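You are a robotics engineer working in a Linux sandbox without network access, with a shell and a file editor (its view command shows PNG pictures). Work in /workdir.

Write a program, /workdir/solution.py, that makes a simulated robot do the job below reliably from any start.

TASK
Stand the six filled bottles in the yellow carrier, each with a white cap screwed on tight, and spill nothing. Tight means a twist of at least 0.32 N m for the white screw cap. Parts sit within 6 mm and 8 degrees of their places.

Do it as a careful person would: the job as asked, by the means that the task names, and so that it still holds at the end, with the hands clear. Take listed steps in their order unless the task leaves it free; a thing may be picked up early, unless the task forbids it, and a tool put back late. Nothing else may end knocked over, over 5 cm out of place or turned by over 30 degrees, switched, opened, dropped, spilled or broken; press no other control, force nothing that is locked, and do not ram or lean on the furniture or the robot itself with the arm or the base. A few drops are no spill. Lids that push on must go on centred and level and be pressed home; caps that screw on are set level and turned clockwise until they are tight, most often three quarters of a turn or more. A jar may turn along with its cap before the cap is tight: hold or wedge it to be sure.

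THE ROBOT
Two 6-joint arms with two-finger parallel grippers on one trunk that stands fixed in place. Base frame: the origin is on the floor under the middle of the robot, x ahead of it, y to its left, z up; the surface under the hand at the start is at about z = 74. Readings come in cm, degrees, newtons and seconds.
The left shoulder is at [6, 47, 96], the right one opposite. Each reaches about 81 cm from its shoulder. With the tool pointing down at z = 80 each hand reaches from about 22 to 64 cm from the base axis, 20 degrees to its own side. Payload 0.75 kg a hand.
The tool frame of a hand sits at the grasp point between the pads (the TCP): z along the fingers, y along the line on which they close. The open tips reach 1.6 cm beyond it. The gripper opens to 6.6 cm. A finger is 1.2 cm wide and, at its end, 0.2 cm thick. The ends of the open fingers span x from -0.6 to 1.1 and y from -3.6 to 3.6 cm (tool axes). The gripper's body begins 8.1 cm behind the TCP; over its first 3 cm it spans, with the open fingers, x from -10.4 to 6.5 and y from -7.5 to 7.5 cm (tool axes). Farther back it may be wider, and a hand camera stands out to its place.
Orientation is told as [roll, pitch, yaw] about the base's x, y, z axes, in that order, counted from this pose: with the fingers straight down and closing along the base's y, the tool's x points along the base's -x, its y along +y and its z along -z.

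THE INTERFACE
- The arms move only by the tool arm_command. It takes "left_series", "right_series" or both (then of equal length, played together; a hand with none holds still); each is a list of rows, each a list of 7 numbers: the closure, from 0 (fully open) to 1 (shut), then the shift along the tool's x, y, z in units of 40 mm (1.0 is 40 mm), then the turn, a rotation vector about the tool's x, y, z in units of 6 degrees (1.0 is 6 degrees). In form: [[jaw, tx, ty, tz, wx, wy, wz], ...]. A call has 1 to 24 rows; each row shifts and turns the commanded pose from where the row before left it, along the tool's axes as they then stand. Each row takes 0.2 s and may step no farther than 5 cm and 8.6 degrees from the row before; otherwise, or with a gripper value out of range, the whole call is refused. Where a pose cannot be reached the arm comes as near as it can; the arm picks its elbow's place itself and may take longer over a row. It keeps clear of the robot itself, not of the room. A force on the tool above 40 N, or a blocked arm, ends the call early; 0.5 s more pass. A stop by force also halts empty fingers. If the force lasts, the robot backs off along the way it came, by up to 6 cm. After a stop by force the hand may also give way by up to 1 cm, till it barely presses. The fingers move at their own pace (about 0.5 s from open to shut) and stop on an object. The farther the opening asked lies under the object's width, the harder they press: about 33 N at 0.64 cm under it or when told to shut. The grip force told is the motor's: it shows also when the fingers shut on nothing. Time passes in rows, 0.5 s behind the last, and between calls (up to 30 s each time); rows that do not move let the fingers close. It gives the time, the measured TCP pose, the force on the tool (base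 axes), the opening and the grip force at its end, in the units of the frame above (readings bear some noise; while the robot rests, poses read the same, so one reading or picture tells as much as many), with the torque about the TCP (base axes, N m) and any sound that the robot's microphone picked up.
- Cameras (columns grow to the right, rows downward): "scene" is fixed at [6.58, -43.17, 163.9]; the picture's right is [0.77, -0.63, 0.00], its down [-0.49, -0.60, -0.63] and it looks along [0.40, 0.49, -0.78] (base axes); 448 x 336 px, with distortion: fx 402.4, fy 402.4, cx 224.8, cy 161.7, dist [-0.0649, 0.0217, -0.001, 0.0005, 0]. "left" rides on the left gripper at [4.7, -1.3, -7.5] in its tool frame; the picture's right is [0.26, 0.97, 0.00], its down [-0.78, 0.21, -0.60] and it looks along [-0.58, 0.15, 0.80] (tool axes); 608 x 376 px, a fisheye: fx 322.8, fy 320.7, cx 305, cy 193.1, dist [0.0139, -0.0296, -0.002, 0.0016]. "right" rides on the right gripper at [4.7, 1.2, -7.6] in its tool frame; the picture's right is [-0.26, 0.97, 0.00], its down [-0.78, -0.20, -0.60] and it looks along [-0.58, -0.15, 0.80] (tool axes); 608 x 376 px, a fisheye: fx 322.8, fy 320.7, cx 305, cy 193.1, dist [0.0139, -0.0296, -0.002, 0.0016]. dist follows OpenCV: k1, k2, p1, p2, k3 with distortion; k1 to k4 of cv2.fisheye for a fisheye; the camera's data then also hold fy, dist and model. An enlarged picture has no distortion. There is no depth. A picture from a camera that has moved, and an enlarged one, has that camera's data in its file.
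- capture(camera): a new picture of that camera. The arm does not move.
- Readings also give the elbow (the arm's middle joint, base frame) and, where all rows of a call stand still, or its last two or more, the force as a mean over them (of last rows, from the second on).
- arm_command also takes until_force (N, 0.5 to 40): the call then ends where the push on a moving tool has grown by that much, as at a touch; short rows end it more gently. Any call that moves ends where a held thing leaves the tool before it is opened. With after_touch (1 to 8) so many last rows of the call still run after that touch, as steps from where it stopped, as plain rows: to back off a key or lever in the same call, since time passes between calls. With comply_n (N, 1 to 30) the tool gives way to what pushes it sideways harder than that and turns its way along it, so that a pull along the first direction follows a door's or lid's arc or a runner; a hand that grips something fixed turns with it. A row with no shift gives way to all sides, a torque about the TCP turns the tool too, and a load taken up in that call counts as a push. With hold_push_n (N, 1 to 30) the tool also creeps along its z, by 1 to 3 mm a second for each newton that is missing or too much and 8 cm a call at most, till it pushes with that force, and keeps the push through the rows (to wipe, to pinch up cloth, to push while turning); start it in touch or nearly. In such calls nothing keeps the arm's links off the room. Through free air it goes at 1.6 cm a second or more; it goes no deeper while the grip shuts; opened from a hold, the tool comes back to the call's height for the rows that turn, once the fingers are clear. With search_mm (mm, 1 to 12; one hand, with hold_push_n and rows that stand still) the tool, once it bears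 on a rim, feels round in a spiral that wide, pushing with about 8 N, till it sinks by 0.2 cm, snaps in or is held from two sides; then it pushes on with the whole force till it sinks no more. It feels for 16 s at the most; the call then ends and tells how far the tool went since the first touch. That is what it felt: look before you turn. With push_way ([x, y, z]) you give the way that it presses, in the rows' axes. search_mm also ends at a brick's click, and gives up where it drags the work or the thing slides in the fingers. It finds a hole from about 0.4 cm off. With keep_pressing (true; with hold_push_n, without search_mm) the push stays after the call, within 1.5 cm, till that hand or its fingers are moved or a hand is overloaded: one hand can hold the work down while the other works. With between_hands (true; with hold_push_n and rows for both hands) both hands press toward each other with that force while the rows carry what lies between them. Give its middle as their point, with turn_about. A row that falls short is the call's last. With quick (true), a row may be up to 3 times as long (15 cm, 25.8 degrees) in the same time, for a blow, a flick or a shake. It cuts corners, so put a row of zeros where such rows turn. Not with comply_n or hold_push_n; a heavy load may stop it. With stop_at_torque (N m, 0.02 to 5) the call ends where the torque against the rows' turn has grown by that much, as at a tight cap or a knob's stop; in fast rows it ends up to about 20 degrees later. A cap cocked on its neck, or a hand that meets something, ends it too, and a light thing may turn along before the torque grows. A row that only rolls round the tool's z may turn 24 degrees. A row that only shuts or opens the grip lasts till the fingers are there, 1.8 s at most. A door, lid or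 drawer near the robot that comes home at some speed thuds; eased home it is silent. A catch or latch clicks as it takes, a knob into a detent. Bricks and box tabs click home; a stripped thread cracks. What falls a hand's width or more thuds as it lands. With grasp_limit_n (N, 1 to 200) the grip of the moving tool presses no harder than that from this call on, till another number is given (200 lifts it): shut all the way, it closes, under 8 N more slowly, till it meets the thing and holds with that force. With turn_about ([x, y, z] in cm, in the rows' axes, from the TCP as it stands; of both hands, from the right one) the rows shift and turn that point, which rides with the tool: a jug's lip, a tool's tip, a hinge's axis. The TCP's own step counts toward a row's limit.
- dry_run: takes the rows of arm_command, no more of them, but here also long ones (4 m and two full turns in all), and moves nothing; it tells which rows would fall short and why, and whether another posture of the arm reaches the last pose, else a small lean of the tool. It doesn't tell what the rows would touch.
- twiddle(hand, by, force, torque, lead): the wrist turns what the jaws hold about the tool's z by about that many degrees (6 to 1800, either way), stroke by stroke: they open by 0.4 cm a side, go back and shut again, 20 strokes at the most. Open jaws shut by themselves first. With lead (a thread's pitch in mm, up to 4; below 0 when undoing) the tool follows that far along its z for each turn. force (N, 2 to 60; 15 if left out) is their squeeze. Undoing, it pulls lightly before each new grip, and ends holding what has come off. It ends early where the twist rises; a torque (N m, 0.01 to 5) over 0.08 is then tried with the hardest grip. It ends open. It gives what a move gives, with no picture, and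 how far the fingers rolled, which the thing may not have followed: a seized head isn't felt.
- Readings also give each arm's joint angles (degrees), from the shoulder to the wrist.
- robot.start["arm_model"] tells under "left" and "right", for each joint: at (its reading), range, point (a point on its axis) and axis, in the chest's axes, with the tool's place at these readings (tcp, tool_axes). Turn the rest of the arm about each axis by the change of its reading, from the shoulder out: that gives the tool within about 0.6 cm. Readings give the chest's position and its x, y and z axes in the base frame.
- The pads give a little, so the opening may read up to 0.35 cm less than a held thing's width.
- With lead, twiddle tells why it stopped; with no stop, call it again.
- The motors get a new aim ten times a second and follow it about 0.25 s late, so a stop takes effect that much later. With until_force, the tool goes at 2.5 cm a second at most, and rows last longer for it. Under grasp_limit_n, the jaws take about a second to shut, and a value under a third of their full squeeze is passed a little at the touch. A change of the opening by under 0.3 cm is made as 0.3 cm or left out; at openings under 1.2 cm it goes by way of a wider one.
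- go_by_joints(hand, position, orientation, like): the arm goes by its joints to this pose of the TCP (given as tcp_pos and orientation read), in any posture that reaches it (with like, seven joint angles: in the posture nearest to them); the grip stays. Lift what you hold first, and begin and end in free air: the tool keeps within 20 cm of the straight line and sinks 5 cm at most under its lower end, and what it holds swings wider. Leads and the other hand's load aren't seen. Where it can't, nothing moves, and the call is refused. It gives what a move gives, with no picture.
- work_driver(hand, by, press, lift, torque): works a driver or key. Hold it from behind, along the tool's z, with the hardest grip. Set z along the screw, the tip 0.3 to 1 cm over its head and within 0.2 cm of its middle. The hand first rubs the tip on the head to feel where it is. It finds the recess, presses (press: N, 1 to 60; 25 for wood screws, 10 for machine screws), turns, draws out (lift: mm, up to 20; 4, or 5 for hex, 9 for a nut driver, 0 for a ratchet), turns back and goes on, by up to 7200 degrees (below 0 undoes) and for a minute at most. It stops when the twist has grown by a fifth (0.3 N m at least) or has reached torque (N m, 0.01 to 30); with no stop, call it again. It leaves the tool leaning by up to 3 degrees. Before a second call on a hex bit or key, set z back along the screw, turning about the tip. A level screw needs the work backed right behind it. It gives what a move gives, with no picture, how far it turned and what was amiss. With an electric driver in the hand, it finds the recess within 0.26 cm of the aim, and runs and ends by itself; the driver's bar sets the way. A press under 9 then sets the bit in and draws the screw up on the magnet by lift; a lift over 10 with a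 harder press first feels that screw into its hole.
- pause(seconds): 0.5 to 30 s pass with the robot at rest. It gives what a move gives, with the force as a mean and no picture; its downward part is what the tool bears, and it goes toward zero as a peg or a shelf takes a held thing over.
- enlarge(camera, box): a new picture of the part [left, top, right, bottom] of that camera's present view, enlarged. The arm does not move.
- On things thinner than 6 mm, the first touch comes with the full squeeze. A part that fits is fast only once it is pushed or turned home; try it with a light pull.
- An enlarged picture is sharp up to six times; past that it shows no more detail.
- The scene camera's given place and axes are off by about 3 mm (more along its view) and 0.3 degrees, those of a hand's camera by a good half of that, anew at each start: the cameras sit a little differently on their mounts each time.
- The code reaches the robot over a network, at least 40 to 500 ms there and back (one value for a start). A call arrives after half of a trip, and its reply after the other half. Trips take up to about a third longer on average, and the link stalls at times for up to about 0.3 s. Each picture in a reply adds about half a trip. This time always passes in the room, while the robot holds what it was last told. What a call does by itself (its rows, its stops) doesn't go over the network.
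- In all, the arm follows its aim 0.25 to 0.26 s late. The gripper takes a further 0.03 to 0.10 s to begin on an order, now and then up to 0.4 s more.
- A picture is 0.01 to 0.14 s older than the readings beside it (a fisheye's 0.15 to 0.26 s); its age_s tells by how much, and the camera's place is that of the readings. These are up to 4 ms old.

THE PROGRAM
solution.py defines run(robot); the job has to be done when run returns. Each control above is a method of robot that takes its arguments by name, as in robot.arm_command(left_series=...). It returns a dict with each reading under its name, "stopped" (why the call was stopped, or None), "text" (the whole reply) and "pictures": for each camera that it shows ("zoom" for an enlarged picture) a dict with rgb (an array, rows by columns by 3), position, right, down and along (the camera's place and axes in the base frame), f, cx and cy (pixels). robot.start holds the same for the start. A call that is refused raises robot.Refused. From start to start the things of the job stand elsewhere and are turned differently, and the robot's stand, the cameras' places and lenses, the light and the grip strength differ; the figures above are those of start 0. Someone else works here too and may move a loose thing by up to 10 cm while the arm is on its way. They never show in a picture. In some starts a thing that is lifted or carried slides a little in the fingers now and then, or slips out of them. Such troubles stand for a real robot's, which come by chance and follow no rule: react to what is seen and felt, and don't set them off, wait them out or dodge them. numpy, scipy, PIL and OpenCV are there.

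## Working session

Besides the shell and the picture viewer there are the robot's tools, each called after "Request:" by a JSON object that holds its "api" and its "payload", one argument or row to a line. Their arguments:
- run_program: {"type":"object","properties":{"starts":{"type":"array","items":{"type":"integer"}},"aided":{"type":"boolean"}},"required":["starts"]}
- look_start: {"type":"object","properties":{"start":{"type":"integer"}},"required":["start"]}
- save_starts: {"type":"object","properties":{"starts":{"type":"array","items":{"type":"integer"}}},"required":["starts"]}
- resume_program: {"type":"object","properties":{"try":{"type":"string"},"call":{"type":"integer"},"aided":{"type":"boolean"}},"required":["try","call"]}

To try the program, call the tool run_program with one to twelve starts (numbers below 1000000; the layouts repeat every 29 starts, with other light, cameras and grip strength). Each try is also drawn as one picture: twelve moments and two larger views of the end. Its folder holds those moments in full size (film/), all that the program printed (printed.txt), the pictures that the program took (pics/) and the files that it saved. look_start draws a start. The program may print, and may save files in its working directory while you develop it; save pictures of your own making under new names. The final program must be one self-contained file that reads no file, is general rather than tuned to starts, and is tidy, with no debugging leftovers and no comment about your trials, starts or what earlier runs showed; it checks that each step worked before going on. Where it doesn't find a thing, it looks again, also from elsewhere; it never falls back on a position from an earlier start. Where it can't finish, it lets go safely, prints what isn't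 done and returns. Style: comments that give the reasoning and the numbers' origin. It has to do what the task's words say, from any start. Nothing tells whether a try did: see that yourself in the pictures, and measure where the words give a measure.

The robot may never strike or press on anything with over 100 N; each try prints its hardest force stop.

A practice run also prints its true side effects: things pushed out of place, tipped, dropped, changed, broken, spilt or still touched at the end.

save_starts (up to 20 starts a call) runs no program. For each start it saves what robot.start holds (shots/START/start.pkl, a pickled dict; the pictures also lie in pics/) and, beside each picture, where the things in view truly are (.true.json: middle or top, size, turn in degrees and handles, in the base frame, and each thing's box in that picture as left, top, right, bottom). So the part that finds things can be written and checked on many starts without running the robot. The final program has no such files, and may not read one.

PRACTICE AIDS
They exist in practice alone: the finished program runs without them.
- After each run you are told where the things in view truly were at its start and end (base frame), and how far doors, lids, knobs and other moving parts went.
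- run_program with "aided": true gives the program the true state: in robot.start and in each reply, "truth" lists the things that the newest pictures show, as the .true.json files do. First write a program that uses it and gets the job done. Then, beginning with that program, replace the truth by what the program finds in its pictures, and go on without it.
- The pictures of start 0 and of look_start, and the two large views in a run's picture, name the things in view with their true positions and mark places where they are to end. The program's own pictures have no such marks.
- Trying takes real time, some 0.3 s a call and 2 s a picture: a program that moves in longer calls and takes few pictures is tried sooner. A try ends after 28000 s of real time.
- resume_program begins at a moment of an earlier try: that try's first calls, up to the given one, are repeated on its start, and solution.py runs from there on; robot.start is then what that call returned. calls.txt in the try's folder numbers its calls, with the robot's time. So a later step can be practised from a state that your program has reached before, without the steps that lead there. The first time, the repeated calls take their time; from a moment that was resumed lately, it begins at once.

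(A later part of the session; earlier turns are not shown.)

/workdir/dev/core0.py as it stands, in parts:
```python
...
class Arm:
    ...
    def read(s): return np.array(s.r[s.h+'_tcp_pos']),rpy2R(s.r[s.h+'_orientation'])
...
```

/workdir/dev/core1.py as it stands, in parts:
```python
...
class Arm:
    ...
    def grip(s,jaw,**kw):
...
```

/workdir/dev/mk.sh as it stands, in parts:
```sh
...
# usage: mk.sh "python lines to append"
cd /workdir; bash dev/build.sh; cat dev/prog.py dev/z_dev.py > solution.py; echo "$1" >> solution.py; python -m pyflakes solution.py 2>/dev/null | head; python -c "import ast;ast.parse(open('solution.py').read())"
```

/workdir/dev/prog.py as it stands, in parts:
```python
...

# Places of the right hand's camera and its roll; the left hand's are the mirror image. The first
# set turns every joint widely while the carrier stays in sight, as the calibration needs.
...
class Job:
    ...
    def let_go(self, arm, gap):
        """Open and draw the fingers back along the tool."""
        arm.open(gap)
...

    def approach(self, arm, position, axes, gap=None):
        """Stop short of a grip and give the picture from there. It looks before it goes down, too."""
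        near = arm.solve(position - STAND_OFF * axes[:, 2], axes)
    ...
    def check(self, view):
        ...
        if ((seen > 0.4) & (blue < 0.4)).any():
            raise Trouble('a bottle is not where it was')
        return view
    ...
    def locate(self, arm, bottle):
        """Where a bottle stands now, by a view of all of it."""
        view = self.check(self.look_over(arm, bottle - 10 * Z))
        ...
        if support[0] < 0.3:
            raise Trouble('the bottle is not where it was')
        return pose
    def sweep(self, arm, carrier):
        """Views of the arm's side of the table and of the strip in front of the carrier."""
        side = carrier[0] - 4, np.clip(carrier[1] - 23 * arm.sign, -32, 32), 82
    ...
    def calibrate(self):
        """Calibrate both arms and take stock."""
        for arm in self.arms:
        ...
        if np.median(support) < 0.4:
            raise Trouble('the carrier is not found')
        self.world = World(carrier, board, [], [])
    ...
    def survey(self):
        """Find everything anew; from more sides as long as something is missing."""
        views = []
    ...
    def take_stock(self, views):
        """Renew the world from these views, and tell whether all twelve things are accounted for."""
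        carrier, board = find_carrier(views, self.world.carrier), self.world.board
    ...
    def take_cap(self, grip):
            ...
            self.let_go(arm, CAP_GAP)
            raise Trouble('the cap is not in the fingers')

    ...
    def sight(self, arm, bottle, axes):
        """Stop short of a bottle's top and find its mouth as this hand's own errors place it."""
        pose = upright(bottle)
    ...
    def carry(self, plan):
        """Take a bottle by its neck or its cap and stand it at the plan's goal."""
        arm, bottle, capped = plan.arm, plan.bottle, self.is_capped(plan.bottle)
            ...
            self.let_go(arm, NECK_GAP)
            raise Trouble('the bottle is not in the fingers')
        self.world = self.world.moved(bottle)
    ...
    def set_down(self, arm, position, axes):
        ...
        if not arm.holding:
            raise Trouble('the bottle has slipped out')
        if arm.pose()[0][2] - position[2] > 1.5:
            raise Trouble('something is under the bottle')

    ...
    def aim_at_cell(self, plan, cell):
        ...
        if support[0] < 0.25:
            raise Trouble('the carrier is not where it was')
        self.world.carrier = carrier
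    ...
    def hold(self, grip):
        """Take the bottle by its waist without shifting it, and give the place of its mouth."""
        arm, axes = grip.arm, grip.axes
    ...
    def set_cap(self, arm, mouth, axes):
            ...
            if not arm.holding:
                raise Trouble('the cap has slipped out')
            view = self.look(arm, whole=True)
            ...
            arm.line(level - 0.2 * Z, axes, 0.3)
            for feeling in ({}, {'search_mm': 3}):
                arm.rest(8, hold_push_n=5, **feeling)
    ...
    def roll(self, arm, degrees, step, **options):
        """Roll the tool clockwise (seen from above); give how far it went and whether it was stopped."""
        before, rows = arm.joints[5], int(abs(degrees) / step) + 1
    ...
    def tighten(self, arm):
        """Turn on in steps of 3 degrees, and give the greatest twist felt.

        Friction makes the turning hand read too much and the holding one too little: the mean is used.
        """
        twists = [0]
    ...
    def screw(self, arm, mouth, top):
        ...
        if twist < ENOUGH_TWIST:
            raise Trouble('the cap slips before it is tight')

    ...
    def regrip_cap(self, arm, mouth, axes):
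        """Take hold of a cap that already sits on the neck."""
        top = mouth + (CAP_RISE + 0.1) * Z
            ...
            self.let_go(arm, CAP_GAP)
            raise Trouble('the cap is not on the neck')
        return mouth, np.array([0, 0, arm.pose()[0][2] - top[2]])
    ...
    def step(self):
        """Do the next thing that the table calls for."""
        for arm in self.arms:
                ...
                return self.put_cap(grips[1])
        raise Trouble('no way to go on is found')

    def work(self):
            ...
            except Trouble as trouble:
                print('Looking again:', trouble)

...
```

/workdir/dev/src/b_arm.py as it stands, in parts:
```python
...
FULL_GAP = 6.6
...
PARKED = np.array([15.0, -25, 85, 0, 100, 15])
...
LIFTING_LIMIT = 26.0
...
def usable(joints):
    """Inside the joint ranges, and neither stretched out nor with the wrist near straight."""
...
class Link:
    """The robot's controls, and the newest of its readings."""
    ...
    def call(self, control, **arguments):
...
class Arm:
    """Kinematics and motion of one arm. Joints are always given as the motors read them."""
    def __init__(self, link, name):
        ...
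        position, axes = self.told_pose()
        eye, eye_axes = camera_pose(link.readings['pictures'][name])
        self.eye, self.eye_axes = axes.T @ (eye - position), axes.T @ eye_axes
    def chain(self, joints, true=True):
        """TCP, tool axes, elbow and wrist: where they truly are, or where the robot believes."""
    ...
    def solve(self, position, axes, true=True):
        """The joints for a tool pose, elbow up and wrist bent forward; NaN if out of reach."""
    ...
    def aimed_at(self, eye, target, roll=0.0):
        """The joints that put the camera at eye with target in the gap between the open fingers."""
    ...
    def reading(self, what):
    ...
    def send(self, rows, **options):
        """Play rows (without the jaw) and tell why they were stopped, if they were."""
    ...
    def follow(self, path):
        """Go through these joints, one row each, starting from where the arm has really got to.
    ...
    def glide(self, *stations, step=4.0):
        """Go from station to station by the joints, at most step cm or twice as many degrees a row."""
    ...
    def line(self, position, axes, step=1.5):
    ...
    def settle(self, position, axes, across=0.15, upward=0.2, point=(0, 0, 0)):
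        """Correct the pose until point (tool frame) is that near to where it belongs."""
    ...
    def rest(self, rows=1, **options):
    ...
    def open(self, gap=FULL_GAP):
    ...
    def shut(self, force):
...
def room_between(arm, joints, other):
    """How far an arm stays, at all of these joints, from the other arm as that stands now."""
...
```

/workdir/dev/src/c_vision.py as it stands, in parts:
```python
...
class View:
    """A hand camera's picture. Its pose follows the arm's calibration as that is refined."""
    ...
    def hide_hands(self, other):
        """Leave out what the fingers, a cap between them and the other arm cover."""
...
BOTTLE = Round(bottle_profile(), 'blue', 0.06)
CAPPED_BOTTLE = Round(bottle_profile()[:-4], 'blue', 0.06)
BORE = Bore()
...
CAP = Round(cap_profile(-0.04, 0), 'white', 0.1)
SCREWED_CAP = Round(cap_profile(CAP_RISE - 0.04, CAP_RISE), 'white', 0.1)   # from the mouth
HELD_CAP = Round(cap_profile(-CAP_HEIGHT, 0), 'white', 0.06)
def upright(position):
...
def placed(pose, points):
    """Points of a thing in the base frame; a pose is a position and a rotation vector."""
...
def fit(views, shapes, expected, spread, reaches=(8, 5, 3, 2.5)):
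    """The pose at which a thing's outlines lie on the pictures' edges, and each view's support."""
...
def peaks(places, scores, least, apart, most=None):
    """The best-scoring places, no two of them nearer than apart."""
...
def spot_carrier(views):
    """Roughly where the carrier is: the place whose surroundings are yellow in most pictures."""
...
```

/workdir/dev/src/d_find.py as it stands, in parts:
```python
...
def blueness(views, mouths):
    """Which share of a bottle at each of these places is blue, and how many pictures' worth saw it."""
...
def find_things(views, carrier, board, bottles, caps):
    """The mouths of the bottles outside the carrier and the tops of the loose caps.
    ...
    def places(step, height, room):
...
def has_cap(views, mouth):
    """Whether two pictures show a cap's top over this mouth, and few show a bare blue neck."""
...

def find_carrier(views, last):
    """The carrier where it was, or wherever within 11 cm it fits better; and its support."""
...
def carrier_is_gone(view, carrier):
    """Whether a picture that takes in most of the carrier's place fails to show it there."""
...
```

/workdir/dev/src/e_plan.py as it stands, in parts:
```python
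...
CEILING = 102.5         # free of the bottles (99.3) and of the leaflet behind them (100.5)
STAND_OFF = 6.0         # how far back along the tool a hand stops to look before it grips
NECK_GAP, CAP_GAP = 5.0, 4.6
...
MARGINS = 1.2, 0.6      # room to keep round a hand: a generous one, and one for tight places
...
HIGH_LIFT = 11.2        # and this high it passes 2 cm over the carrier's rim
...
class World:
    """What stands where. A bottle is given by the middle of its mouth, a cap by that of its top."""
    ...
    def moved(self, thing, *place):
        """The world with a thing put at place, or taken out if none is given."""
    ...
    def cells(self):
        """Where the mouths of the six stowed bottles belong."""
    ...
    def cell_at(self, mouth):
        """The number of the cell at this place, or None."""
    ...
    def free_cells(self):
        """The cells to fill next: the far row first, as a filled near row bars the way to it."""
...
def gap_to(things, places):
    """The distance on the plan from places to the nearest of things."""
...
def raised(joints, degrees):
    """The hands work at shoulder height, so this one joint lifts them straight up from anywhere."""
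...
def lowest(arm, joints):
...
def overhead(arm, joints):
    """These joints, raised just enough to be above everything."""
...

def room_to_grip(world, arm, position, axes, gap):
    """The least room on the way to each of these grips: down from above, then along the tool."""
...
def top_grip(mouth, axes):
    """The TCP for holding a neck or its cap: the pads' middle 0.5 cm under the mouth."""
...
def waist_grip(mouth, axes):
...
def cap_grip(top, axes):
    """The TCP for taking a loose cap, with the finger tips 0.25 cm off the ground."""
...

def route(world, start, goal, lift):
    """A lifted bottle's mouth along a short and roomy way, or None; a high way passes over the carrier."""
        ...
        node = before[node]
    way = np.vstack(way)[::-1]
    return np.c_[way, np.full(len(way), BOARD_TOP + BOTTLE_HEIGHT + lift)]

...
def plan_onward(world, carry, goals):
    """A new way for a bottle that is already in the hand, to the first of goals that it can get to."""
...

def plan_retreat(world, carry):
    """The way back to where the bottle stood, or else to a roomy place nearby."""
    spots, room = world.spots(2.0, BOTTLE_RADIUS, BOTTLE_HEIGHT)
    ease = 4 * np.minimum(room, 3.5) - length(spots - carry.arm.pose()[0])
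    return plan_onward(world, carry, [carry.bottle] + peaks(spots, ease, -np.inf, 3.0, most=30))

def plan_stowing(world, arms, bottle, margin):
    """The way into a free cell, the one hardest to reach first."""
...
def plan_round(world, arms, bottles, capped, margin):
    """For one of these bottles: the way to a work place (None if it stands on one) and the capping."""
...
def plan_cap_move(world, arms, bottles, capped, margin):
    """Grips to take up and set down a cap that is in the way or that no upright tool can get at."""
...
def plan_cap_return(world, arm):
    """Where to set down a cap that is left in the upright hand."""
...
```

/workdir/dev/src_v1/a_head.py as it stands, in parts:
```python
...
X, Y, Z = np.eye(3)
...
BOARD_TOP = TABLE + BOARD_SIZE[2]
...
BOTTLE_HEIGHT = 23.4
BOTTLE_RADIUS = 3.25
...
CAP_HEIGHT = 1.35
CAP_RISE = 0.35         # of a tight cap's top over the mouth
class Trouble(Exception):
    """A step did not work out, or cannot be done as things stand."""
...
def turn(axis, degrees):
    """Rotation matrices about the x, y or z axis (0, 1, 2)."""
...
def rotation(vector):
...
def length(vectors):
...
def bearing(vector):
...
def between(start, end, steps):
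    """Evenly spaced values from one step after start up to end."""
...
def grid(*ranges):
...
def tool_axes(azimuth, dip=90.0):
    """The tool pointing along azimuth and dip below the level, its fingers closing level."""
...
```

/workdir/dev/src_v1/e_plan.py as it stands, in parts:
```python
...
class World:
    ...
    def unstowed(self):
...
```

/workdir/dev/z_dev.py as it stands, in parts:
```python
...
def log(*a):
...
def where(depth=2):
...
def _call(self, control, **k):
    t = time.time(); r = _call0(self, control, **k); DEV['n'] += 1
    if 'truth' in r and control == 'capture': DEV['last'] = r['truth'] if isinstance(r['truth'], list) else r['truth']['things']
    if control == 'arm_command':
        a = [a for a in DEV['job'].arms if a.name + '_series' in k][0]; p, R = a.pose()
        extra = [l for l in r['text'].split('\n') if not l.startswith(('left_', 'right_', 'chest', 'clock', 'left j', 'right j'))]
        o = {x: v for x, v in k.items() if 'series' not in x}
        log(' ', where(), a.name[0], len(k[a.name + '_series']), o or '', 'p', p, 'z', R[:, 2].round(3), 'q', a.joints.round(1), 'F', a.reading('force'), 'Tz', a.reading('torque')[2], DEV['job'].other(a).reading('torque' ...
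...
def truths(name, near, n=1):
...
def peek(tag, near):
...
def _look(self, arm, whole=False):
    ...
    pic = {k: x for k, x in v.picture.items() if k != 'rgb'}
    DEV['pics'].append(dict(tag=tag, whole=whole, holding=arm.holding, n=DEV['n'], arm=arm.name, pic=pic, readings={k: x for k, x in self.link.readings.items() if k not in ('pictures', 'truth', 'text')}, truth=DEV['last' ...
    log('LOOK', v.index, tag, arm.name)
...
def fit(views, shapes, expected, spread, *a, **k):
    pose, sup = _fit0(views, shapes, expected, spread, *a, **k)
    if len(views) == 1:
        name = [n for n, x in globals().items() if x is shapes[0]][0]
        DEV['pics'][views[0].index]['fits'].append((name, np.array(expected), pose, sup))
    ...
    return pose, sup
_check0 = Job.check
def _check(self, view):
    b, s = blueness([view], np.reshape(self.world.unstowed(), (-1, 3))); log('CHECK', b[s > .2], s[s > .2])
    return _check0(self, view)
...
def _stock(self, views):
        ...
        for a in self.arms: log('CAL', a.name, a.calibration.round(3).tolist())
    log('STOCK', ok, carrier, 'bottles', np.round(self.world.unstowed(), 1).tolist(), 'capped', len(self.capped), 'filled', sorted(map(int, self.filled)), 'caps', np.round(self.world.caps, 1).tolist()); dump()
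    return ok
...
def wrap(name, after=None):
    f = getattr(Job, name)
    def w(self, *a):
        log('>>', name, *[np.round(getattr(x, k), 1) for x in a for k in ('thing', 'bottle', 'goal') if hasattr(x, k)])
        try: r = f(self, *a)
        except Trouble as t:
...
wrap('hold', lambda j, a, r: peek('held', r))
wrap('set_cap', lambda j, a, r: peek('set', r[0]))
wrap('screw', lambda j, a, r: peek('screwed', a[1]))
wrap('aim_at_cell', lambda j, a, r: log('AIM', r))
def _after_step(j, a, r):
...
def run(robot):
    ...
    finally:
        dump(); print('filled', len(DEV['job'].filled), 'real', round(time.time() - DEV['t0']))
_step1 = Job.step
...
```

```bash
cd /workdir; cat > dev/src/f_job.py <<'E'
# ----------------------------------------------------------------------------------- the job

# Places of the right hand's camera and its roll; the left hand's are the mirror image. The first
# set turns every joint widely while the carrier stays in sight, as the calibration needs.
CARRIER_VIEWS = [((22, -5, 114), 0), ((24, 6, 116), 50), ((21, 4, 118), 150), ((26, -24, 118), 140),
                 ((40, -20, 116), 30), ((30, -31, 116), -100), ((54, -39, 116), -110)]
SIDE_VIEWS = [(30, -44, 126), (22, -18, 126), (32, -12, 121)]
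# For a view of one bottle: how far the camera stands back from it and aside, and how high.
NEAR_VIEWS = [(22, 18, 116), (14, 26, 116), (24, 6, 116), (24, 28, 120), (4, 30, 118), (30, 12, 124),
              (16, 38, 122)]
CLOSING_IN = (16, 10, 6, 4, 2.5)    # pixels: the reaches of a fit that may start 1.5 cm off

BOTTLE_SQUEEZE = 19     # holds about 0.5 N m at the waist; the thin wall gives way at about 25 N
CAP_SQUEEZE = 200       # no limit
ON_CAP, ON_NECK = 3.0, 2.5          # the openings that a right grip reads
# The task asks for 0.32 N m. The twist is read to about 0.03, so twice that is added at the least.
ENOUGH_TWIST, AMPLE_TWIST = 0.38, 0.44
ROLL_LIMIT = 165        # of the last joint, either way
LOAD_SAG = 1.1          # how far a hand sinks under a full bottle


class Job:
    def __init__(self, robot):
        self.link = Link(robot)
        self.arms = [Arm(self.link, 'right'), Arm(self.link, 'left')]
        self.world = None
        self.capped = []        # the capped bottles outside the carrier
        self.tight = False      # whether the cap last put on was felt to be tight

    def other(self, arm):
        return self.arms[arm is self.arms[0]]

    def is_capped(self, bottle):
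        return gap_to(self.capped, bottle) < BOTTLE_RADIUS

    def shapes(self, bottle):
        return [CAPPED_BOTTLE, SCREWED_CAP] if self.is_capped(bottle) else [BOTTLE]

    # ---- getting about

    def travel(self, arm, goal):
        arm.glide(*way_overhead(arm, goal))

    def park(self, arm, roll=PARKED[5]):
        goal = np.r_[PARKED[:5], roll]
        if np.abs(arm.joints - goal).max() > 3:
            self.travel(arm, goal)

    def let_go(self, arm, gap):
        """Open and draw the fingers back along the tool."""
        arm.open(gap)
        position, axes = arm.pose()
        arm.line(position - STAND_OFF * axes[:, 2], axes, 0.8)

    def approach(self, arm, position, axes, gap=None):
        """Stop short of a grip and give the picture from there. It looks before it goes down, too."""
        near = arm.solve(position - STAND_OFF * axes[:, 2], axes)
        if not usable(near):
            raise Trouble(f'the {arm.name} arm does not reach {np.round(position, 1)}')
        above = overhead(arm, near)
        self.travel(arm, above)
        if gap:
            arm.open(gap)
        if near[1] - above[1] > 4:
            self.check(self.look(arm))
        arm.glide(near, step=2.5)
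        return self.check(self.look(arm))

    # ---- looking

    def look(self, arm, whole=False):
        self.link.call('pause', seconds=0.5)    # a picture is up to 0.26 s old
        view = View(arm, self.link.call('capture', camera=arm.name)['pictures'][arm.name])
        if not whole:
            view.hide_hands(self.other(arm))
        return view

    def look_from(self, arm, eye, target, roll=0):
        """A list with the view from eye (mirrored for the left hand); empty if the arm cannot go there."""
        joints = arm.aimed_at(np.multiply(eye, [1, arm.sign, 1]), target, arm.sign * roll)
        if not usable(joints):
            return []
        start, end, _ = way_overhead(arm, joints)
        if room_between(arm, np.vstack([between(start, end, 8), joints]), self.other(arm)) < 4:
            return []
        self.travel(arm, joints)
        return [self.look(arm)]

    def look_over(self, arm, mouth):
        """A list with a view of all of a bottle, if possible with no other bottle in front of it."""
        others = [bottle for bottle in self.world.bottles if length((bottle - mouth)[:2]) > BOTTLE_RADIUS]
        eyes = [(max(mouth[0] - back, 20), min(arm.sign * mouth[1] - aside, 4), height)
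                for back, aside, height in NEAR_VIEWS]
        eyes.sort(key=lambda eye: gap_to(others, between(mouth, np.multiply(eye, [1, arm.sign, 1]), 12)[:8]).min() < 5)
        for eye, roll in product(eyes, (0, 60, 120)):
            views = self.look_from(arm, eye, mouth - 12 * Z, roll)
            if views:
                return views
        return []

    def check(self, view):
        """Stop if the carrier or a bottle that this picture should show is not there."""
        blue, seen = blueness([view], np.reshape(self.world.loose, (-1, 3)))
        if ((seen > 0.4) & (blue < 0.4)).any():
            raise Trouble('a bottle is not where it was')
        if carrier_is_gone(view, self.world.carrier):
            raise Trouble('the carrier is not where it was')
        return view

    def locate(self, arm, bottle):
        """Where a bottle stands now, by a view of all of it."""
        for view in self.look_over(arm, bottle):
            pose, support = fit([self.check(view)], self.shapes(bottle), upright(bottle),
                                [1, 1, 0, 0, 0, 0], CLOSING_IN)
            if support[0] > 0.3:
                return pose
        raise Trouble('the bottle is not where it was')

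    def sweep(self, arm, carrier):
        """Views of the arm's side of the table and of the strip in front of the carrier."""
        side = carrier[0] - 4, np.clip(carrier[1] - 23 * arm.sign, -32, 32), 82
        views = [view for eye in SIDE_VIEWS for view in self.look_from(arm, eye, side)]
        return views + self.look_from(arm, (22, -5, 120), (carrier[0] - 12, carrier[1], 76))

    def circle(self, arm, carrier):
        """Views of the carrier from all round."""
        return [view for eye, roll in CARRIER_VIEWS
                for view in self.look_from(arm, eye, carrier[:3] + 5 * Z, roll)]

    def calibrate(self):
        """Calibrate both arms and take stock."""
        for arm in self.arms:
            self.park(arm)
        views, carrier = [], upright([48, 0, BOARD_TOP])     # mid-reach: only where to look first
        for arm in self.arms:
            arm.calibration[:] = 0
            for eye, roll in CARRIER_VIEWS:
                views += self.look_from(arm, eye, carrier[:3] + 5 * Z, roll)
                spotted = spot_carrier(views)
                carrier = carrier if spotted is None else spotted
            views += self.sweep(arm, carrier)
            self.park(arm)
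        carrier, board, support = calibrate(self.arms, views, carrier)
        if np.median(support) < 0.4:
            raise Trouble('the carrier is not found')
        self.world = World(carrier, board)
        if not self.take_stock(views):
            self.survey()

    def survey(self):
        """Find everything anew; from more sides as long as something is missing."""
        views, had = [], len(self.world.bottles)
        for arm in self.arms:
            self.park(arm)
            if not arm.holding:
                arm.open()
        for tour in (self.sweep, self.circle):
            for arm in self.arms:
                views += tour(arm, self.world.carrier)
                self.park(arm)
            if self.take_stock(views):
                return

    def take_stock(self, views):
        """Renew the world from these views, and tell whether all twelve things are accounted for."""
        old = self.world
        carrier = find_carrier(views, old.carrier)[0]
        loose, caps = find_things(views, carrier, old.board, old.loose, old.caps)
        world = self.world = World(carrier, old.board, loose, caps, old.filled)
        world.filled |= {number for number, cell in enumerate(world.cells()) if has_cap(views, cell)}
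        self.capped = [bottle for bottle in loose if has_cap(views, bottle)]
        elsewhere = len(self.capped) + len(world.filled) + sum(arm.holding for arm in self.arms)
        return len(world.bottles) == len(caps) + elsewhere == 6

    # ---- loose caps

    def sight_cap(self, view, top):
        pose, support = fit([view], [CAP], upright(top), [1, 1, 0, 0, 0, 0], CLOSING_IN)
        if support[0] < 0.45:
            raise Trouble('the cap is not where it should be')
        return pose[:3]

    def take_cap(self, grip):
        arm, axes = grip.arm, grip.axes
        view = self.approach(arm, cap_grip(grip.thing, axes), axes, CAP_GAP)
        position = cap_grip(self.sight_cap(view, grip.thing), axes)
        arm.line(position - 1.5 * axes[:, 2], axes)
        arm.line(position, axes, 0.8)
        arm.settle(position, axes, 0.12, 0.15)
        arm.shut(CAP_SQUEEZE)
        if abs(arm.gap - ON_CAP) > 0.3:
            self.let_go(arm, CAP_GAP)
            raise Trouble('the cap is not in the fingers')
        self.world = self.world.moved(grip.thing)
        arm.line(position - STAND_OFF * axes[:, 2], axes, 1.0)

    def put_cap(self, grip):
        arm, axes = grip.arm, grip.axes
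        position = cap_grip(grip.thing, axes)
        self.approach(arm, position, axes)
        arm.line(position + Z, axes)
        arm.line(position, axes, 0.5)
        self.let_go(arm, CAP_GAP)
        self.world.caps.append(self.sight_cap(self.look(arm), grip.thing))
        self.park(arm)

    # ---- carrying

    def sight(self, arm, bottle, axes):
        """Stop short of a bottle's top and find its mouth as this hand's own errors place it."""
        pose = upright(bottle)
        for confirmed in (False, True):
            view = self.approach(arm, top_grip(pose[:3], axes), axes, NECK_GAP)
            seen, support = fit([view], self.shapes(bottle), pose, [0.25, 0.25, 0.2, 0, 0, 0], CLOSING_IN)
            if confirmed or (support[0] > 0.4 and length(seen - pose) < 0.8):
                return seen[:3]
            pose = self.locate(arm, bottle)     # the close view shows too little to settle a doubt

    def carry(self, plan):
        """Take a bottle by its neck or its cap and stand it at the plan's goal."""
        arm, capped = plan.arm, self.is_capped(plan.bottle)
        axes = arm.chain(plan.path[0])[1]
        position = top_grip(self.sight(arm, plan.bottle, axes), axes)
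        try:
            arm.line(position, axes, 1.2)
            arm.settle(position, axes)
            arm.shut(CAP_SQUEEZE if capped else BOTTLE_SQUEEZE)
            if abs(arm.gap - (ON_CAP if capped else ON_NECK)) > 0.3:
                raise Trouble('the bottle is not in the fingers')
            self.world = self.world.moved(plan.bottle)
            try:
                goal = self.deliver(plan)
            except Trouble:
                if arm.holding:
                    self.deliver(plan_retreat(self.world, plan))
                raise
        finally:
            self.let_go(arm, NECK_GAP)
        self.capped = [goal] if capped and self.world.cell_at(goal) is None else []
        self.park(arm)

    def deliver(self, plan):
        """Lift the held bottle, take it along the plan's way and stand it down; give its place."""
        arm, cell = plan.arm, self.world.cell_at(plan.goal)
        lifted, axes = arm.chain(plan.path[0])[:2]
        arm.line(lifted + LOAD_SAG * Z, axes, 0.8)
        arm.settle(lifted, axes, 0.3, 0.4)
        arm.follow(plan.path)
        for _ in range(3):
            try:
                down = self.aim(plan, cell)
            finally:
                self.park(self.other(arm))
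            if self.lower(arm, *down):
                self.world.loose.append(plan.goal) if cell is None else self.world.filled.add(cell)
                return plan.goal
        raise Trouble('something is under the bottle')

    def aim(self, plan, cell):
        """Hold the bottle upright over its goal, as the other hand sees it: it may have slid in the
        fingers. Give the tool's pose for standing it down."""
        arm, goal = plan.arm, plan.goal
        position, axes = arm.pose()
        mouth = -top_grip(np.zeros(3), axes) @ axes     # in the tool frame
        for _ in range(4):
            position, axes = arm.pose()
            pose = upright(position + axes @ mouth)
            for view in self.look_over(self.other(arm), goal + plan.lift * Z / 2):
                pose = find_hanging(view, pose)
                if cell is not None:
                    self.follow_carrier(view)
                    goal = self.world.cells()[cell]
            if not arm.holding:
                raise Trouble('the bottle has slipped out')
            mouth = (pose[:3] - position) @ axes
            axes = swing_for(self.world, arm, rotation(-pose[3:]) @ axes, mouth, goal, plan.lift)
            arm.settle(over(goal, plan.lift) - axes @ mouth, axes, 0.3, 0.5, mouth - BOTTLE_HEIGHT * axes[2])
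            if length((placed(pose, -BOTTLE_HEIGHT * Z) - goal)[:2]) < 1.0 and length(pose[3:]) < 2.5:
                break
        return goal - axes @ mouth, axes

    def follow_carrier(self, view):
        carrier, support = find_carrier([view], self.world.carrier)
        if support < 0.2:
            raise Trouble('the carrier is not seen')
        shift, self.world.carrier = length((carrier - self.world.carrier)[:2]), carrier
        if shift > 2.5:
            raise Trouble('the carrier is not where it was')

    def lower(self, arm, position, axes):
        """Lower the bottle in stages till the ground bears it. If it meets something sooner, such
        as the carrier's rim, lift it again. Tell whether it is down."""
        def above():
            return arm.pose()[0][2] - position[2]

        start = above()
        for height in np.arange(start - 3.5, 2, -3.5):
            arm.line(position + height * Z, axes, 0.6)
            if above() > height + 1.0:
                break
        else:
            arm.line(position + 0.8 * Z, axes, 0.8)
            arm.settle(position + 0.8 * Z, axes, 0.25, 0.8)
            arm.line(position - LOAD_SAG * Z, axes, 0.4)
            if not arm.holding:
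                raise Trouble('the bottle has slipped out')
            if above() < 0.9:       # a cap under its foot would keep it 1.35 cm up
                return True
        arm.line(position + (start + LOAD_SAG) * Z, axes, 0.8)
        return False

    # ---- capping

    def hold(self, grip):
        """Take the bottle by its waist without shifting it, and give the place of its mouth."""
        arm, axes = grip.arm, grip.axes
        pose = self.locate(arm, grip.thing)
        view = self.approach(arm, waist_grip(pose[:3], axes), axes, FULL_GAP)
        pose, support = fit([view], self.shapes(grip.thing)[:1], pose, [0.15, 0.15, 0.1, 0, 0, 0], CLOSING_IN)
        if support[0] < 0.15:
            raise Trouble('the bottle is not where it was')
        position = waist_grip(pose[:3], axes)
        arm.settle(position - STAND_OFF * axes[:, 2], axes, 0.25, 0.4)
        arm.line(position, axes, 1.0)
        arm.settle(position, axes, 0.15, 0.3)
        arm.shut(BOTTLE_SQUEEZE)
        if not 4.3 < arm.gap < 5.6:
            raise Trouble('the bottle is not in the fingers')
        return np.r_[pose[:2], grip.thing[2]]

    def set_cap(self, arm, mouth, axes):
        """Press the held cap onto the neck. Tell whether it went on."""
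        for _ in range(3):
            # From here the camera sees the mouth just past the held cap.
            beside = mouth - axes @ [2.0, 0, 6.0]
            self.travel(arm, arm.solve(beside, axes))
            arm.settle(beside, axes, 0.25, 0.4)
            if not arm.holding:
                raise Trouble('the cap has slipped out')
            view = self.look(arm, whole=True)
            position, now = arm.pose()
            bore, support = fit([view], [BORE], upright(mouth), [0.5, 0.5, 0, 0, 0, 0], CLOSING_IN)
            expected = upright(position + 0.48 * now[:, 2])     # as cap_grip leaves its top
            cap, cap_support = fit([view], [HELD_CAP], expected, [0.15, 0.15, 0.05, 0, 0, 0], (12, 8, 5, 3, 2.5))
            if min(support[0], cap_support[0]) < 0.25 or length(cap - expected) > 0.45:
                return False
            mouth, top = bore[:3], (cap[:3] - position) @ now
            level = mouth + CAP_HEIGHT * Z - axes @ top         # the TCP with the cap's rim at the mouth
            arm.line(level + 1.5 * Z, axes, 1.0)
            arm.line(level + 0.6 * Z, axes, 0.5)
            arm.settle(level + 0.6 * Z, axes, 0.09, 0.25, top)
            arm.line(level - 0.2 * Z, axes, 0.3)
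            for feeling in ({}, {'search_mm': 3}):
                arm.rest(8, hold_push_n=5, **feeling)
                if level[2] - arm.pose()[0][2] > 0.4:           # it sinks 0.75 cm before it meets the thread
                    return True
            arm.line(level + 3 * Z, axes, 1.0)
        return False

    def regrip_cap(self, arm, mouth, axes):
        """Take hold of a cap that already sits on the neck."""
        top = mouth + (CAP_RISE + 0.1) * Z
        view = self.approach(arm, top, axes, CAP_GAP)
        pose, support = fit([view], [SCREWED_CAP], upright(mouth), [0.2, 0.2, 0.1, 0, 0, 0], CLOSING_IN)
        position = np.r_[pose[:2] if support[0] > 0.4 else mouth[:2], top[2] + 0.4]
        arm.line(position, axes, 1.0)
        arm.settle(position, axes, 0.12, 0.15)
        arm.shut(CAP_SQUEEZE)
        if abs(arm.gap - ON_CAP) > 0.3:
            self.let_go(arm, CAP_GAP)
            raise Trouble('the cap is not on the neck')

    def roll(self, arm, degrees, step, **options):
        """Roll the tool clockwise (seen from above); give how far it went and whether it was stopped."""
        before, rows = arm.joints[5], int(abs(degrees) / step) + 1
        stopped = arm.send(np.tile([0, 0, 0, 0, 0, degrees / rows / 6], (rows, 1)), **options)
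        return arm.sign * (arm.joints[5] - before), stopped

    def stroke_left(self, arm, least):
        """How far the wrist can still roll on; if that is under least, it takes a new hold first."""
        if ROLL_LIMIT - arm.sign * arm.joints[5] < least:
            position = arm.pose()[0]
            arm.open(CAP_GAP)
            self.roll(arm, -240, 22)
            arm.settle(position, tool_axes(bearing(-arm.pose()[1][:, 0])), 0.12, 0.15)
            arm.shut(CAP_SQUEEZE)
            if abs(arm.gap - ON_CAP) > 0.3:
                raise Trouble('the cap is not in the fingers')
        return ROLL_LIMIT - arm.sign * arm.joints[5]

    def tighten(self, arm):
        """Turn on in steps of 3 degrees, and give the greatest twist felt.

        Friction makes the turning hand read too much and the holding one too little: the mean is used.
        """
        self.stroke_left(arm, 50)
        twists = [0]
        while len(twists) <= 16 and max(twists) < AMPLE_TWIST:
            arm.send([[0, 0, 0, 0, 0, 0.5], [0] * 6, [0] * 6])
            twists.append((arm.reading('torque')[2] - self.other(arm).reading('torque')[2]) / 2)
        return max(twists)

    def screw(self, arm, turned):
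        """Turn the cap in strokes till it seats, and tighten it. Tell whether it took the thread.

        The thread is about 350 degrees long, of which turned are done. A cap that binds much sooner is cocked.
        """
        while turned < 900:
            # A stop takes effect 0.25 s late, so the turn slows where the seat may come.
            stroke, step = (240 - turned, 12) if turned < 220 else (140, 6)
            went, stopped = self.roll(arm, min(stroke, self.stroke_left(arm, 50)), step,
                                      hold_push_n=5, stop_at_torque=0.15)
            turned += went
            if stopped:
                twist = self.tighten(arm)
                if twist > 0.2 and turned < 200:
                    return False
                if twist > ENOUGH_TWIST:
                    return True
                if twist > 0.2:
                    raise Trouble('the cap slips before it is tight')
                turned += 48
        return False

    def unscrew(self, arm):
        self.link.call('twiddle', hand=arm.name, by=-540, force=30, lead=-3)
        arm.shut(CAP_SQUEEZE)
        position, axes = arm.pose()
        arm.line(position + 3 * Z, axes, 0.5)

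    def fasten(self, arm, mouth, fresh):
        """Screw on the cap in the fingers or, if not fresh, the one on the neck. Tell whether it is tight."""
        # Rolled this far back, the wrist has over 300 degrees left for the first stroke.
        axes = tool_axes(bearing(mouth - arm.shoulder) + 150)
        if not fresh:
            self.regrip_cap(arm, mouth, axes)
        elif not self.set_cap(arm, mouth, axes):
            return False
        try:
            tight = self.screw(arm, 0 if fresh else 220)
        except Trouble:
            self.let_go(arm, CAP_GAP)
            raise
        self.let_go(arm, CAP_GAP) if tight else self.unscrew(arm)
        return tight

    def cap_bottle(self, plan):
        capper, holder, bottle = plan.capper, plan.hold.arm, plan.hold.thing
        if plan.pick:
            self.take_cap(plan.pick)
            self.park(capper, -150 * capper.sign)
        self.tight = False
        try:
            mouth = self.hold(plan.hold)
            self.tight = self.fasten(capper, mouth, fresh=bool(plan.pick))
        finally:
            self.park(capper)
            if holder.jaw:
                self.let_go(holder, FULL_GAP)
            self.park(holder)
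        if not self.tight:
            self.put_cap(plan_cap_return(self.world, capper))
            raise Trouble('the cap does not go on straight')
        self.world, self.capped = self.world.moved(bottle, mouth), [mouth]

    # ---- the whole

    def stow(self):
        """Stand the tightly capped bottle in the carrier, if there is a way from where it stands."""
        bottle = min(self.world.loose, key=lambda mouth: gap_to(self.capped[:1], mouth))
        for margin in MARGINS:
            plan = plan_stowing(self.world, self.arms, bottle, margin)
            if plan:
                self.carry(plan)
                self.tight = False
                return True
        return False

    def step(self):
        """Do the next thing that the table calls for."""
        for arm in self.arms:
            if arm.holding:
                return self.put_cap(plan_cap_return(self.world, arm))
        if self.capped and self.tight and self.stow():
            return
        capped = bool(self.capped)
        bottles = [bottle for bottle in self.world.loose if self.is_capped(bottle) == capped]
        for margin in MARGINS:
            plan = plan_round(self.world, self.arms, bottles, capped, margin)
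            if plan:
                carry, capping = plan
                if carry:
                    self.carry(carry)
                if not (capped and self.tight):
                    self.cap_bottle(capping)
                self.stow()
                return
            grips = plan_cap_move(self.world, self.arms, bottles, capped, margin)
            if grips:
                self.take_cap(grips[0])
                return self.put_cap(grips[1])
        raise Trouble('no way to go on is found')

    def work(self):
        """Work till the carrier is full. Give up after four troubles in a row with nothing gained."""
        setbacks, found = 0, 0
        while setbacks < 4:
            try:
                self.survey() if self.world else self.calibrate()
                if len(self.world.filled) == 6:
                    return
                # A bottle that has fallen over would be in the way unseen.
                if len(self.world.bottles) < found:
                    raise Trouble('a bottle is missing')
                found = min(len(self.world.bottles), 6)
                while len(self.world.filled) < 6:
                    filled = len(self.world.filled)
                    self.step()
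                    setbacks *= len(self.world.filled) == filled
            except Trouble as trouble:
                print('Looking again:', trouble)
                setbacks += 1


def run(robot):
    job = Job(robot)
    job.work()
    left = 6 - len(job.world.filled) if job.world else 6
    print(f'Not done: {left} of the bottles are not capped and in the carrier.' if left else 'Done.')
E
python - <<'E'
def sub(f,a,b,n=1):
    s=open(f).read(); assert s.count(a)>=1,(f,a); open(f,'w').write(s.replace(a,b,n))
B,C,D,P='dev/src/b_arm.py','dev/src/c_vision.py','dev/src/d_find.py','dev/src/e_plan.py'
sub(P,'''def room_to_grip(''','''def way_overhead(arm, goal):
    """The stations from here to goal: up, across above everything, and down."""
    start, end = overhead(arm, arm.joints), overhead(arm, goal)
    for extra in (0, 5, 10, 18, 30):
        if lowest(arm, raised(between(start, end, 24), extra)).min() > CEILING - 0.5:
            break
    return raised(start, extra), raised(end, extra), goal


def room_to_grip(''')
sub(P,'''def route(world''','''def over(places, lift):
    """Where the mouth of a bottle is that is lifted over these places."""
    return places * [1, 1, 0] + (BOARD_TOP + BOTTLE_HEIGHT + lift) * Z


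def route(world''')
sub(P,'''    way = np.vstack(way)[::-1]
    return np.c_[way, np.full(len(way), BOARD_TOP + BOTTLE_HEIGHT + lift)]''','''    return over(np.vstack(way)[::-1] @ [X[:3], Y[:3]], lift)'''.replace('[:3]',''))
sub(P,'''def plan_retreat(''','''def swing_for(world, arm, axes, mouth, goal, lift):
    """These axes, swung aside as little as the shoulder needs to bring mouth (tool frame) over goal."""
    options = turn(2, sorted(np.arange(-40, 41, 2.0), key=abs)) @ axes
    lean = arm.solve(over(goal, lift) - options @ mouth, options)[:, 1]
    able = (lean > arm.joints[1] - 0.6) | (arm.joints[1] < LIFTING_LIMIT)
    room = world.room(arm, arm.solve(goal - options @ mouth, options), NECK_GAP)
    return options[np.argmax(able & (room > 0.3))]


def plan_retreat(''')
sub(P,'''    """The way back to where the bottle stood, or else to a roomy place nearby."""''','''    """The way back to where the bottle stood, or else to a roomy place nearby, or into a cell."""''')
sub(P,'''    return plan_onward(world, carry, [carry.bottle] + peaks(spots, ease, -np.inf, 3.0, most=30))''',
'''    cells = world.free_cells() if carry.lift == HIGH_LIFT else []
    return plan_onward(world, carry, [carry.bottle] + peaks(spots, ease, -np.inf, 3.0, most=40) + cells)''')
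sub(D,'''def find_carrier(''','''def find_hanging(view, expected):
    """The pose of a bottle that hangs by its top, perhaps askew; as expected if it is not seen well."""
    tilts = sorted(grid([0], [0], [0], [-6, 0, 6], [-6, 0, 6], [0]), key=length)
    pose, support = best_fit([view], [CAPPED_BOTTLE], [expected + tilt for tilt in tilts],
                             [0.2, 0.2, 0.3, 1.5, 1.5, 0], (16, 10, 6, 4, 2.5))
    return pose if support[0] > 0.3 else expected


def find_carrier(''')
Z_='dev/z_dev.py'
s=open(Z_).read()
s=s.replace("self.world.unstowed()","self.world.loose").replace("sorted(map(int, self.filled))","sorted(map(int, self.world.filled))").replace("len(DEV['job'].filled)","len(DEV['job'].world.filled)")
s=s.replace("wrap('aim_at_cell', lambda j, a, r: log('AIM', r))","wrap('aim'); wrap('lower', lambda j, a, r: log('LOWER', r, round(a[0].pose()[0][2] - a[1][2], 2)))")
s=s.replace("wrap('set_cap', lambda j, a, r: peek('set', r[0]))","wrap('set_cap', lambda j, a, r: peek(f'set {r}', a[1]))")
s=s.replace("wrap('screw', lambda j, a, r: peek('screwed', a[1]))","wrap('screw', lambda j, a, r: peek(f'screwed {r}', a[0].pose()[0]))\nwrap('tighten', lambda j, a, r: log('TWIST', round(r, 2)))")
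s=s.replace("    def w(self, *a):","    def w(self, *a, **kw):").replace("try: r = f(self, *a)","try: r = f(self, *a, **kw)")
s=s.replace("    if 'truth' in r and control","    DEV['slow'] = DEV.get('slow', 0) + (time.time() - t > 70)\n    if DEV['slow'] > 4: log('TOO SLOW'); raise Enough\n    if 'truth' in r and control")
s=s.replace("world=self.world and dict(vars(self.world))","world=self.world and pickle.loads(pickle.dumps(vars(self.world)))")
s=s.replace("    if len(views) == 1:\n","    if len(views) == 1 and not DEV.get('quiet'):\n").replace("        name = [n for n","        if 'carrier_is_gone' in where(): return log('GONE?', sup) or (pose, sup)\n        name = [n for n")
s=s.replace("_check0 = Job.check","""_best0 = best_fit
def best_fit(views, shapes, guesses, *a, **k):
    DEV['quiet'] = True; pose, sup = _best0(views, shapes, guesses, *a, **k); DEV['quiet'] = False
    name = [n for n, x in globals().items() if x is shapes[0]][0]
    if len(views) == 1: DEV['pics'][views[0].index]['fits'].append((name, np.array(guesses[0]), pose, sup))
    log('FIT', where(), name, pose, 'moved', (pose - guesses[0]), 'sup', sup.mean().round(2), truths('filled bottle', pose[:3] - 11.7 * Z) if 'BOTTLE' in name else '')
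    return pose, sup
_check0 = Job.check""")
s=s.replace("extra = [l for l in r['text'].split('\\n') if not l.startswith(('left_',","extra = [l for l in r['text'].split('\\n') if not l.startswith(('stops so', 'left_',")
open(Z_,'w').write(s)
E
grep -n "@ \[X" dev/src/e_plan.py; bash dev/mk.sh ""; cat dev/t7.py
```

```text
163:    return over(np.vstack(way)[::-1] @ [X, Y], lift)
import sys,json,glob,os; sys.path.insert(0,'dev')
from t1 import *
def layout(s):
    T={}
    for c in ('scene','left','right'):
        for t in json.load(open(f'shots/{s}/pics/000_{c}.true.json'))['things']: T[(t['name'],tuple(t['centre']))]=t
    g=lambda n:[np.r_[t['centre'][:2],t['foot_top_z'][1]] for k,t in T.items() if k[0]==n]
    car=upright(g('bottle carrier')[0]); car[2]=75; board=car-[5.5,0,1,0,0,0]
    return World(car,board,g('filled bottle'),[c+[0,0,.05] for c in g('white screw cap')])
RB.start=pickle.load(open('shots/0/start.pkl','rb')); arms=[Arm(Link(RB),h) for h in('right','left')]
def dip(a,q): return np.degrees(np.arcsin(-a.chain(q)[1][2,2]))
if __name__=='__main__':
  for s in map(int,sys.argv[1:]):
    w=layout(s); o=f'{s} car{w.carrier[:2]}'
    while w.unstowed() and w.caps:
        t=time.time()
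        for m in (1.2,0.6):
            r=plan_round(w,arms,w.unstowed(),False,m)
            if r: break
        if not r: o+=f'\n  STUCK {np.array(w.unstowed())[:,:2].tolist()} caps {np.array(w.caps)[:,:2].tolist()} t{time.time()-t:.0f}'; break
        carry,cp=r; b=cp.hold.thing
        if carry: w=w.moved(carry.bottle,carry.goal)
        w=w.moved(cp.pick.thing); st=plan_stowing(w,arms,b,m); w=w.moved(b,st.goal)
        o+=f'\n  m{m} t{time.time()-t:.0f} '+(f'{carry.arm.name[0]} {carry.bottle[:2].round()} n{len(carry.path)} d{dip(carry.arm,carry.path[0]):.0f}' if carry else 'stay')+f' -> {b[:2].round()} cap {cp.capper.name[0]} {cp.pick.thing[:2].round()} az{bearing(cp.hold.axes[:,2]):.0f} stow {st.arm.name[0]} {st.goal[:2].round()} n{len(st.path)} d{dip(st.arm,st.path[0]):.0f}'
    print(o,flush=True)
```

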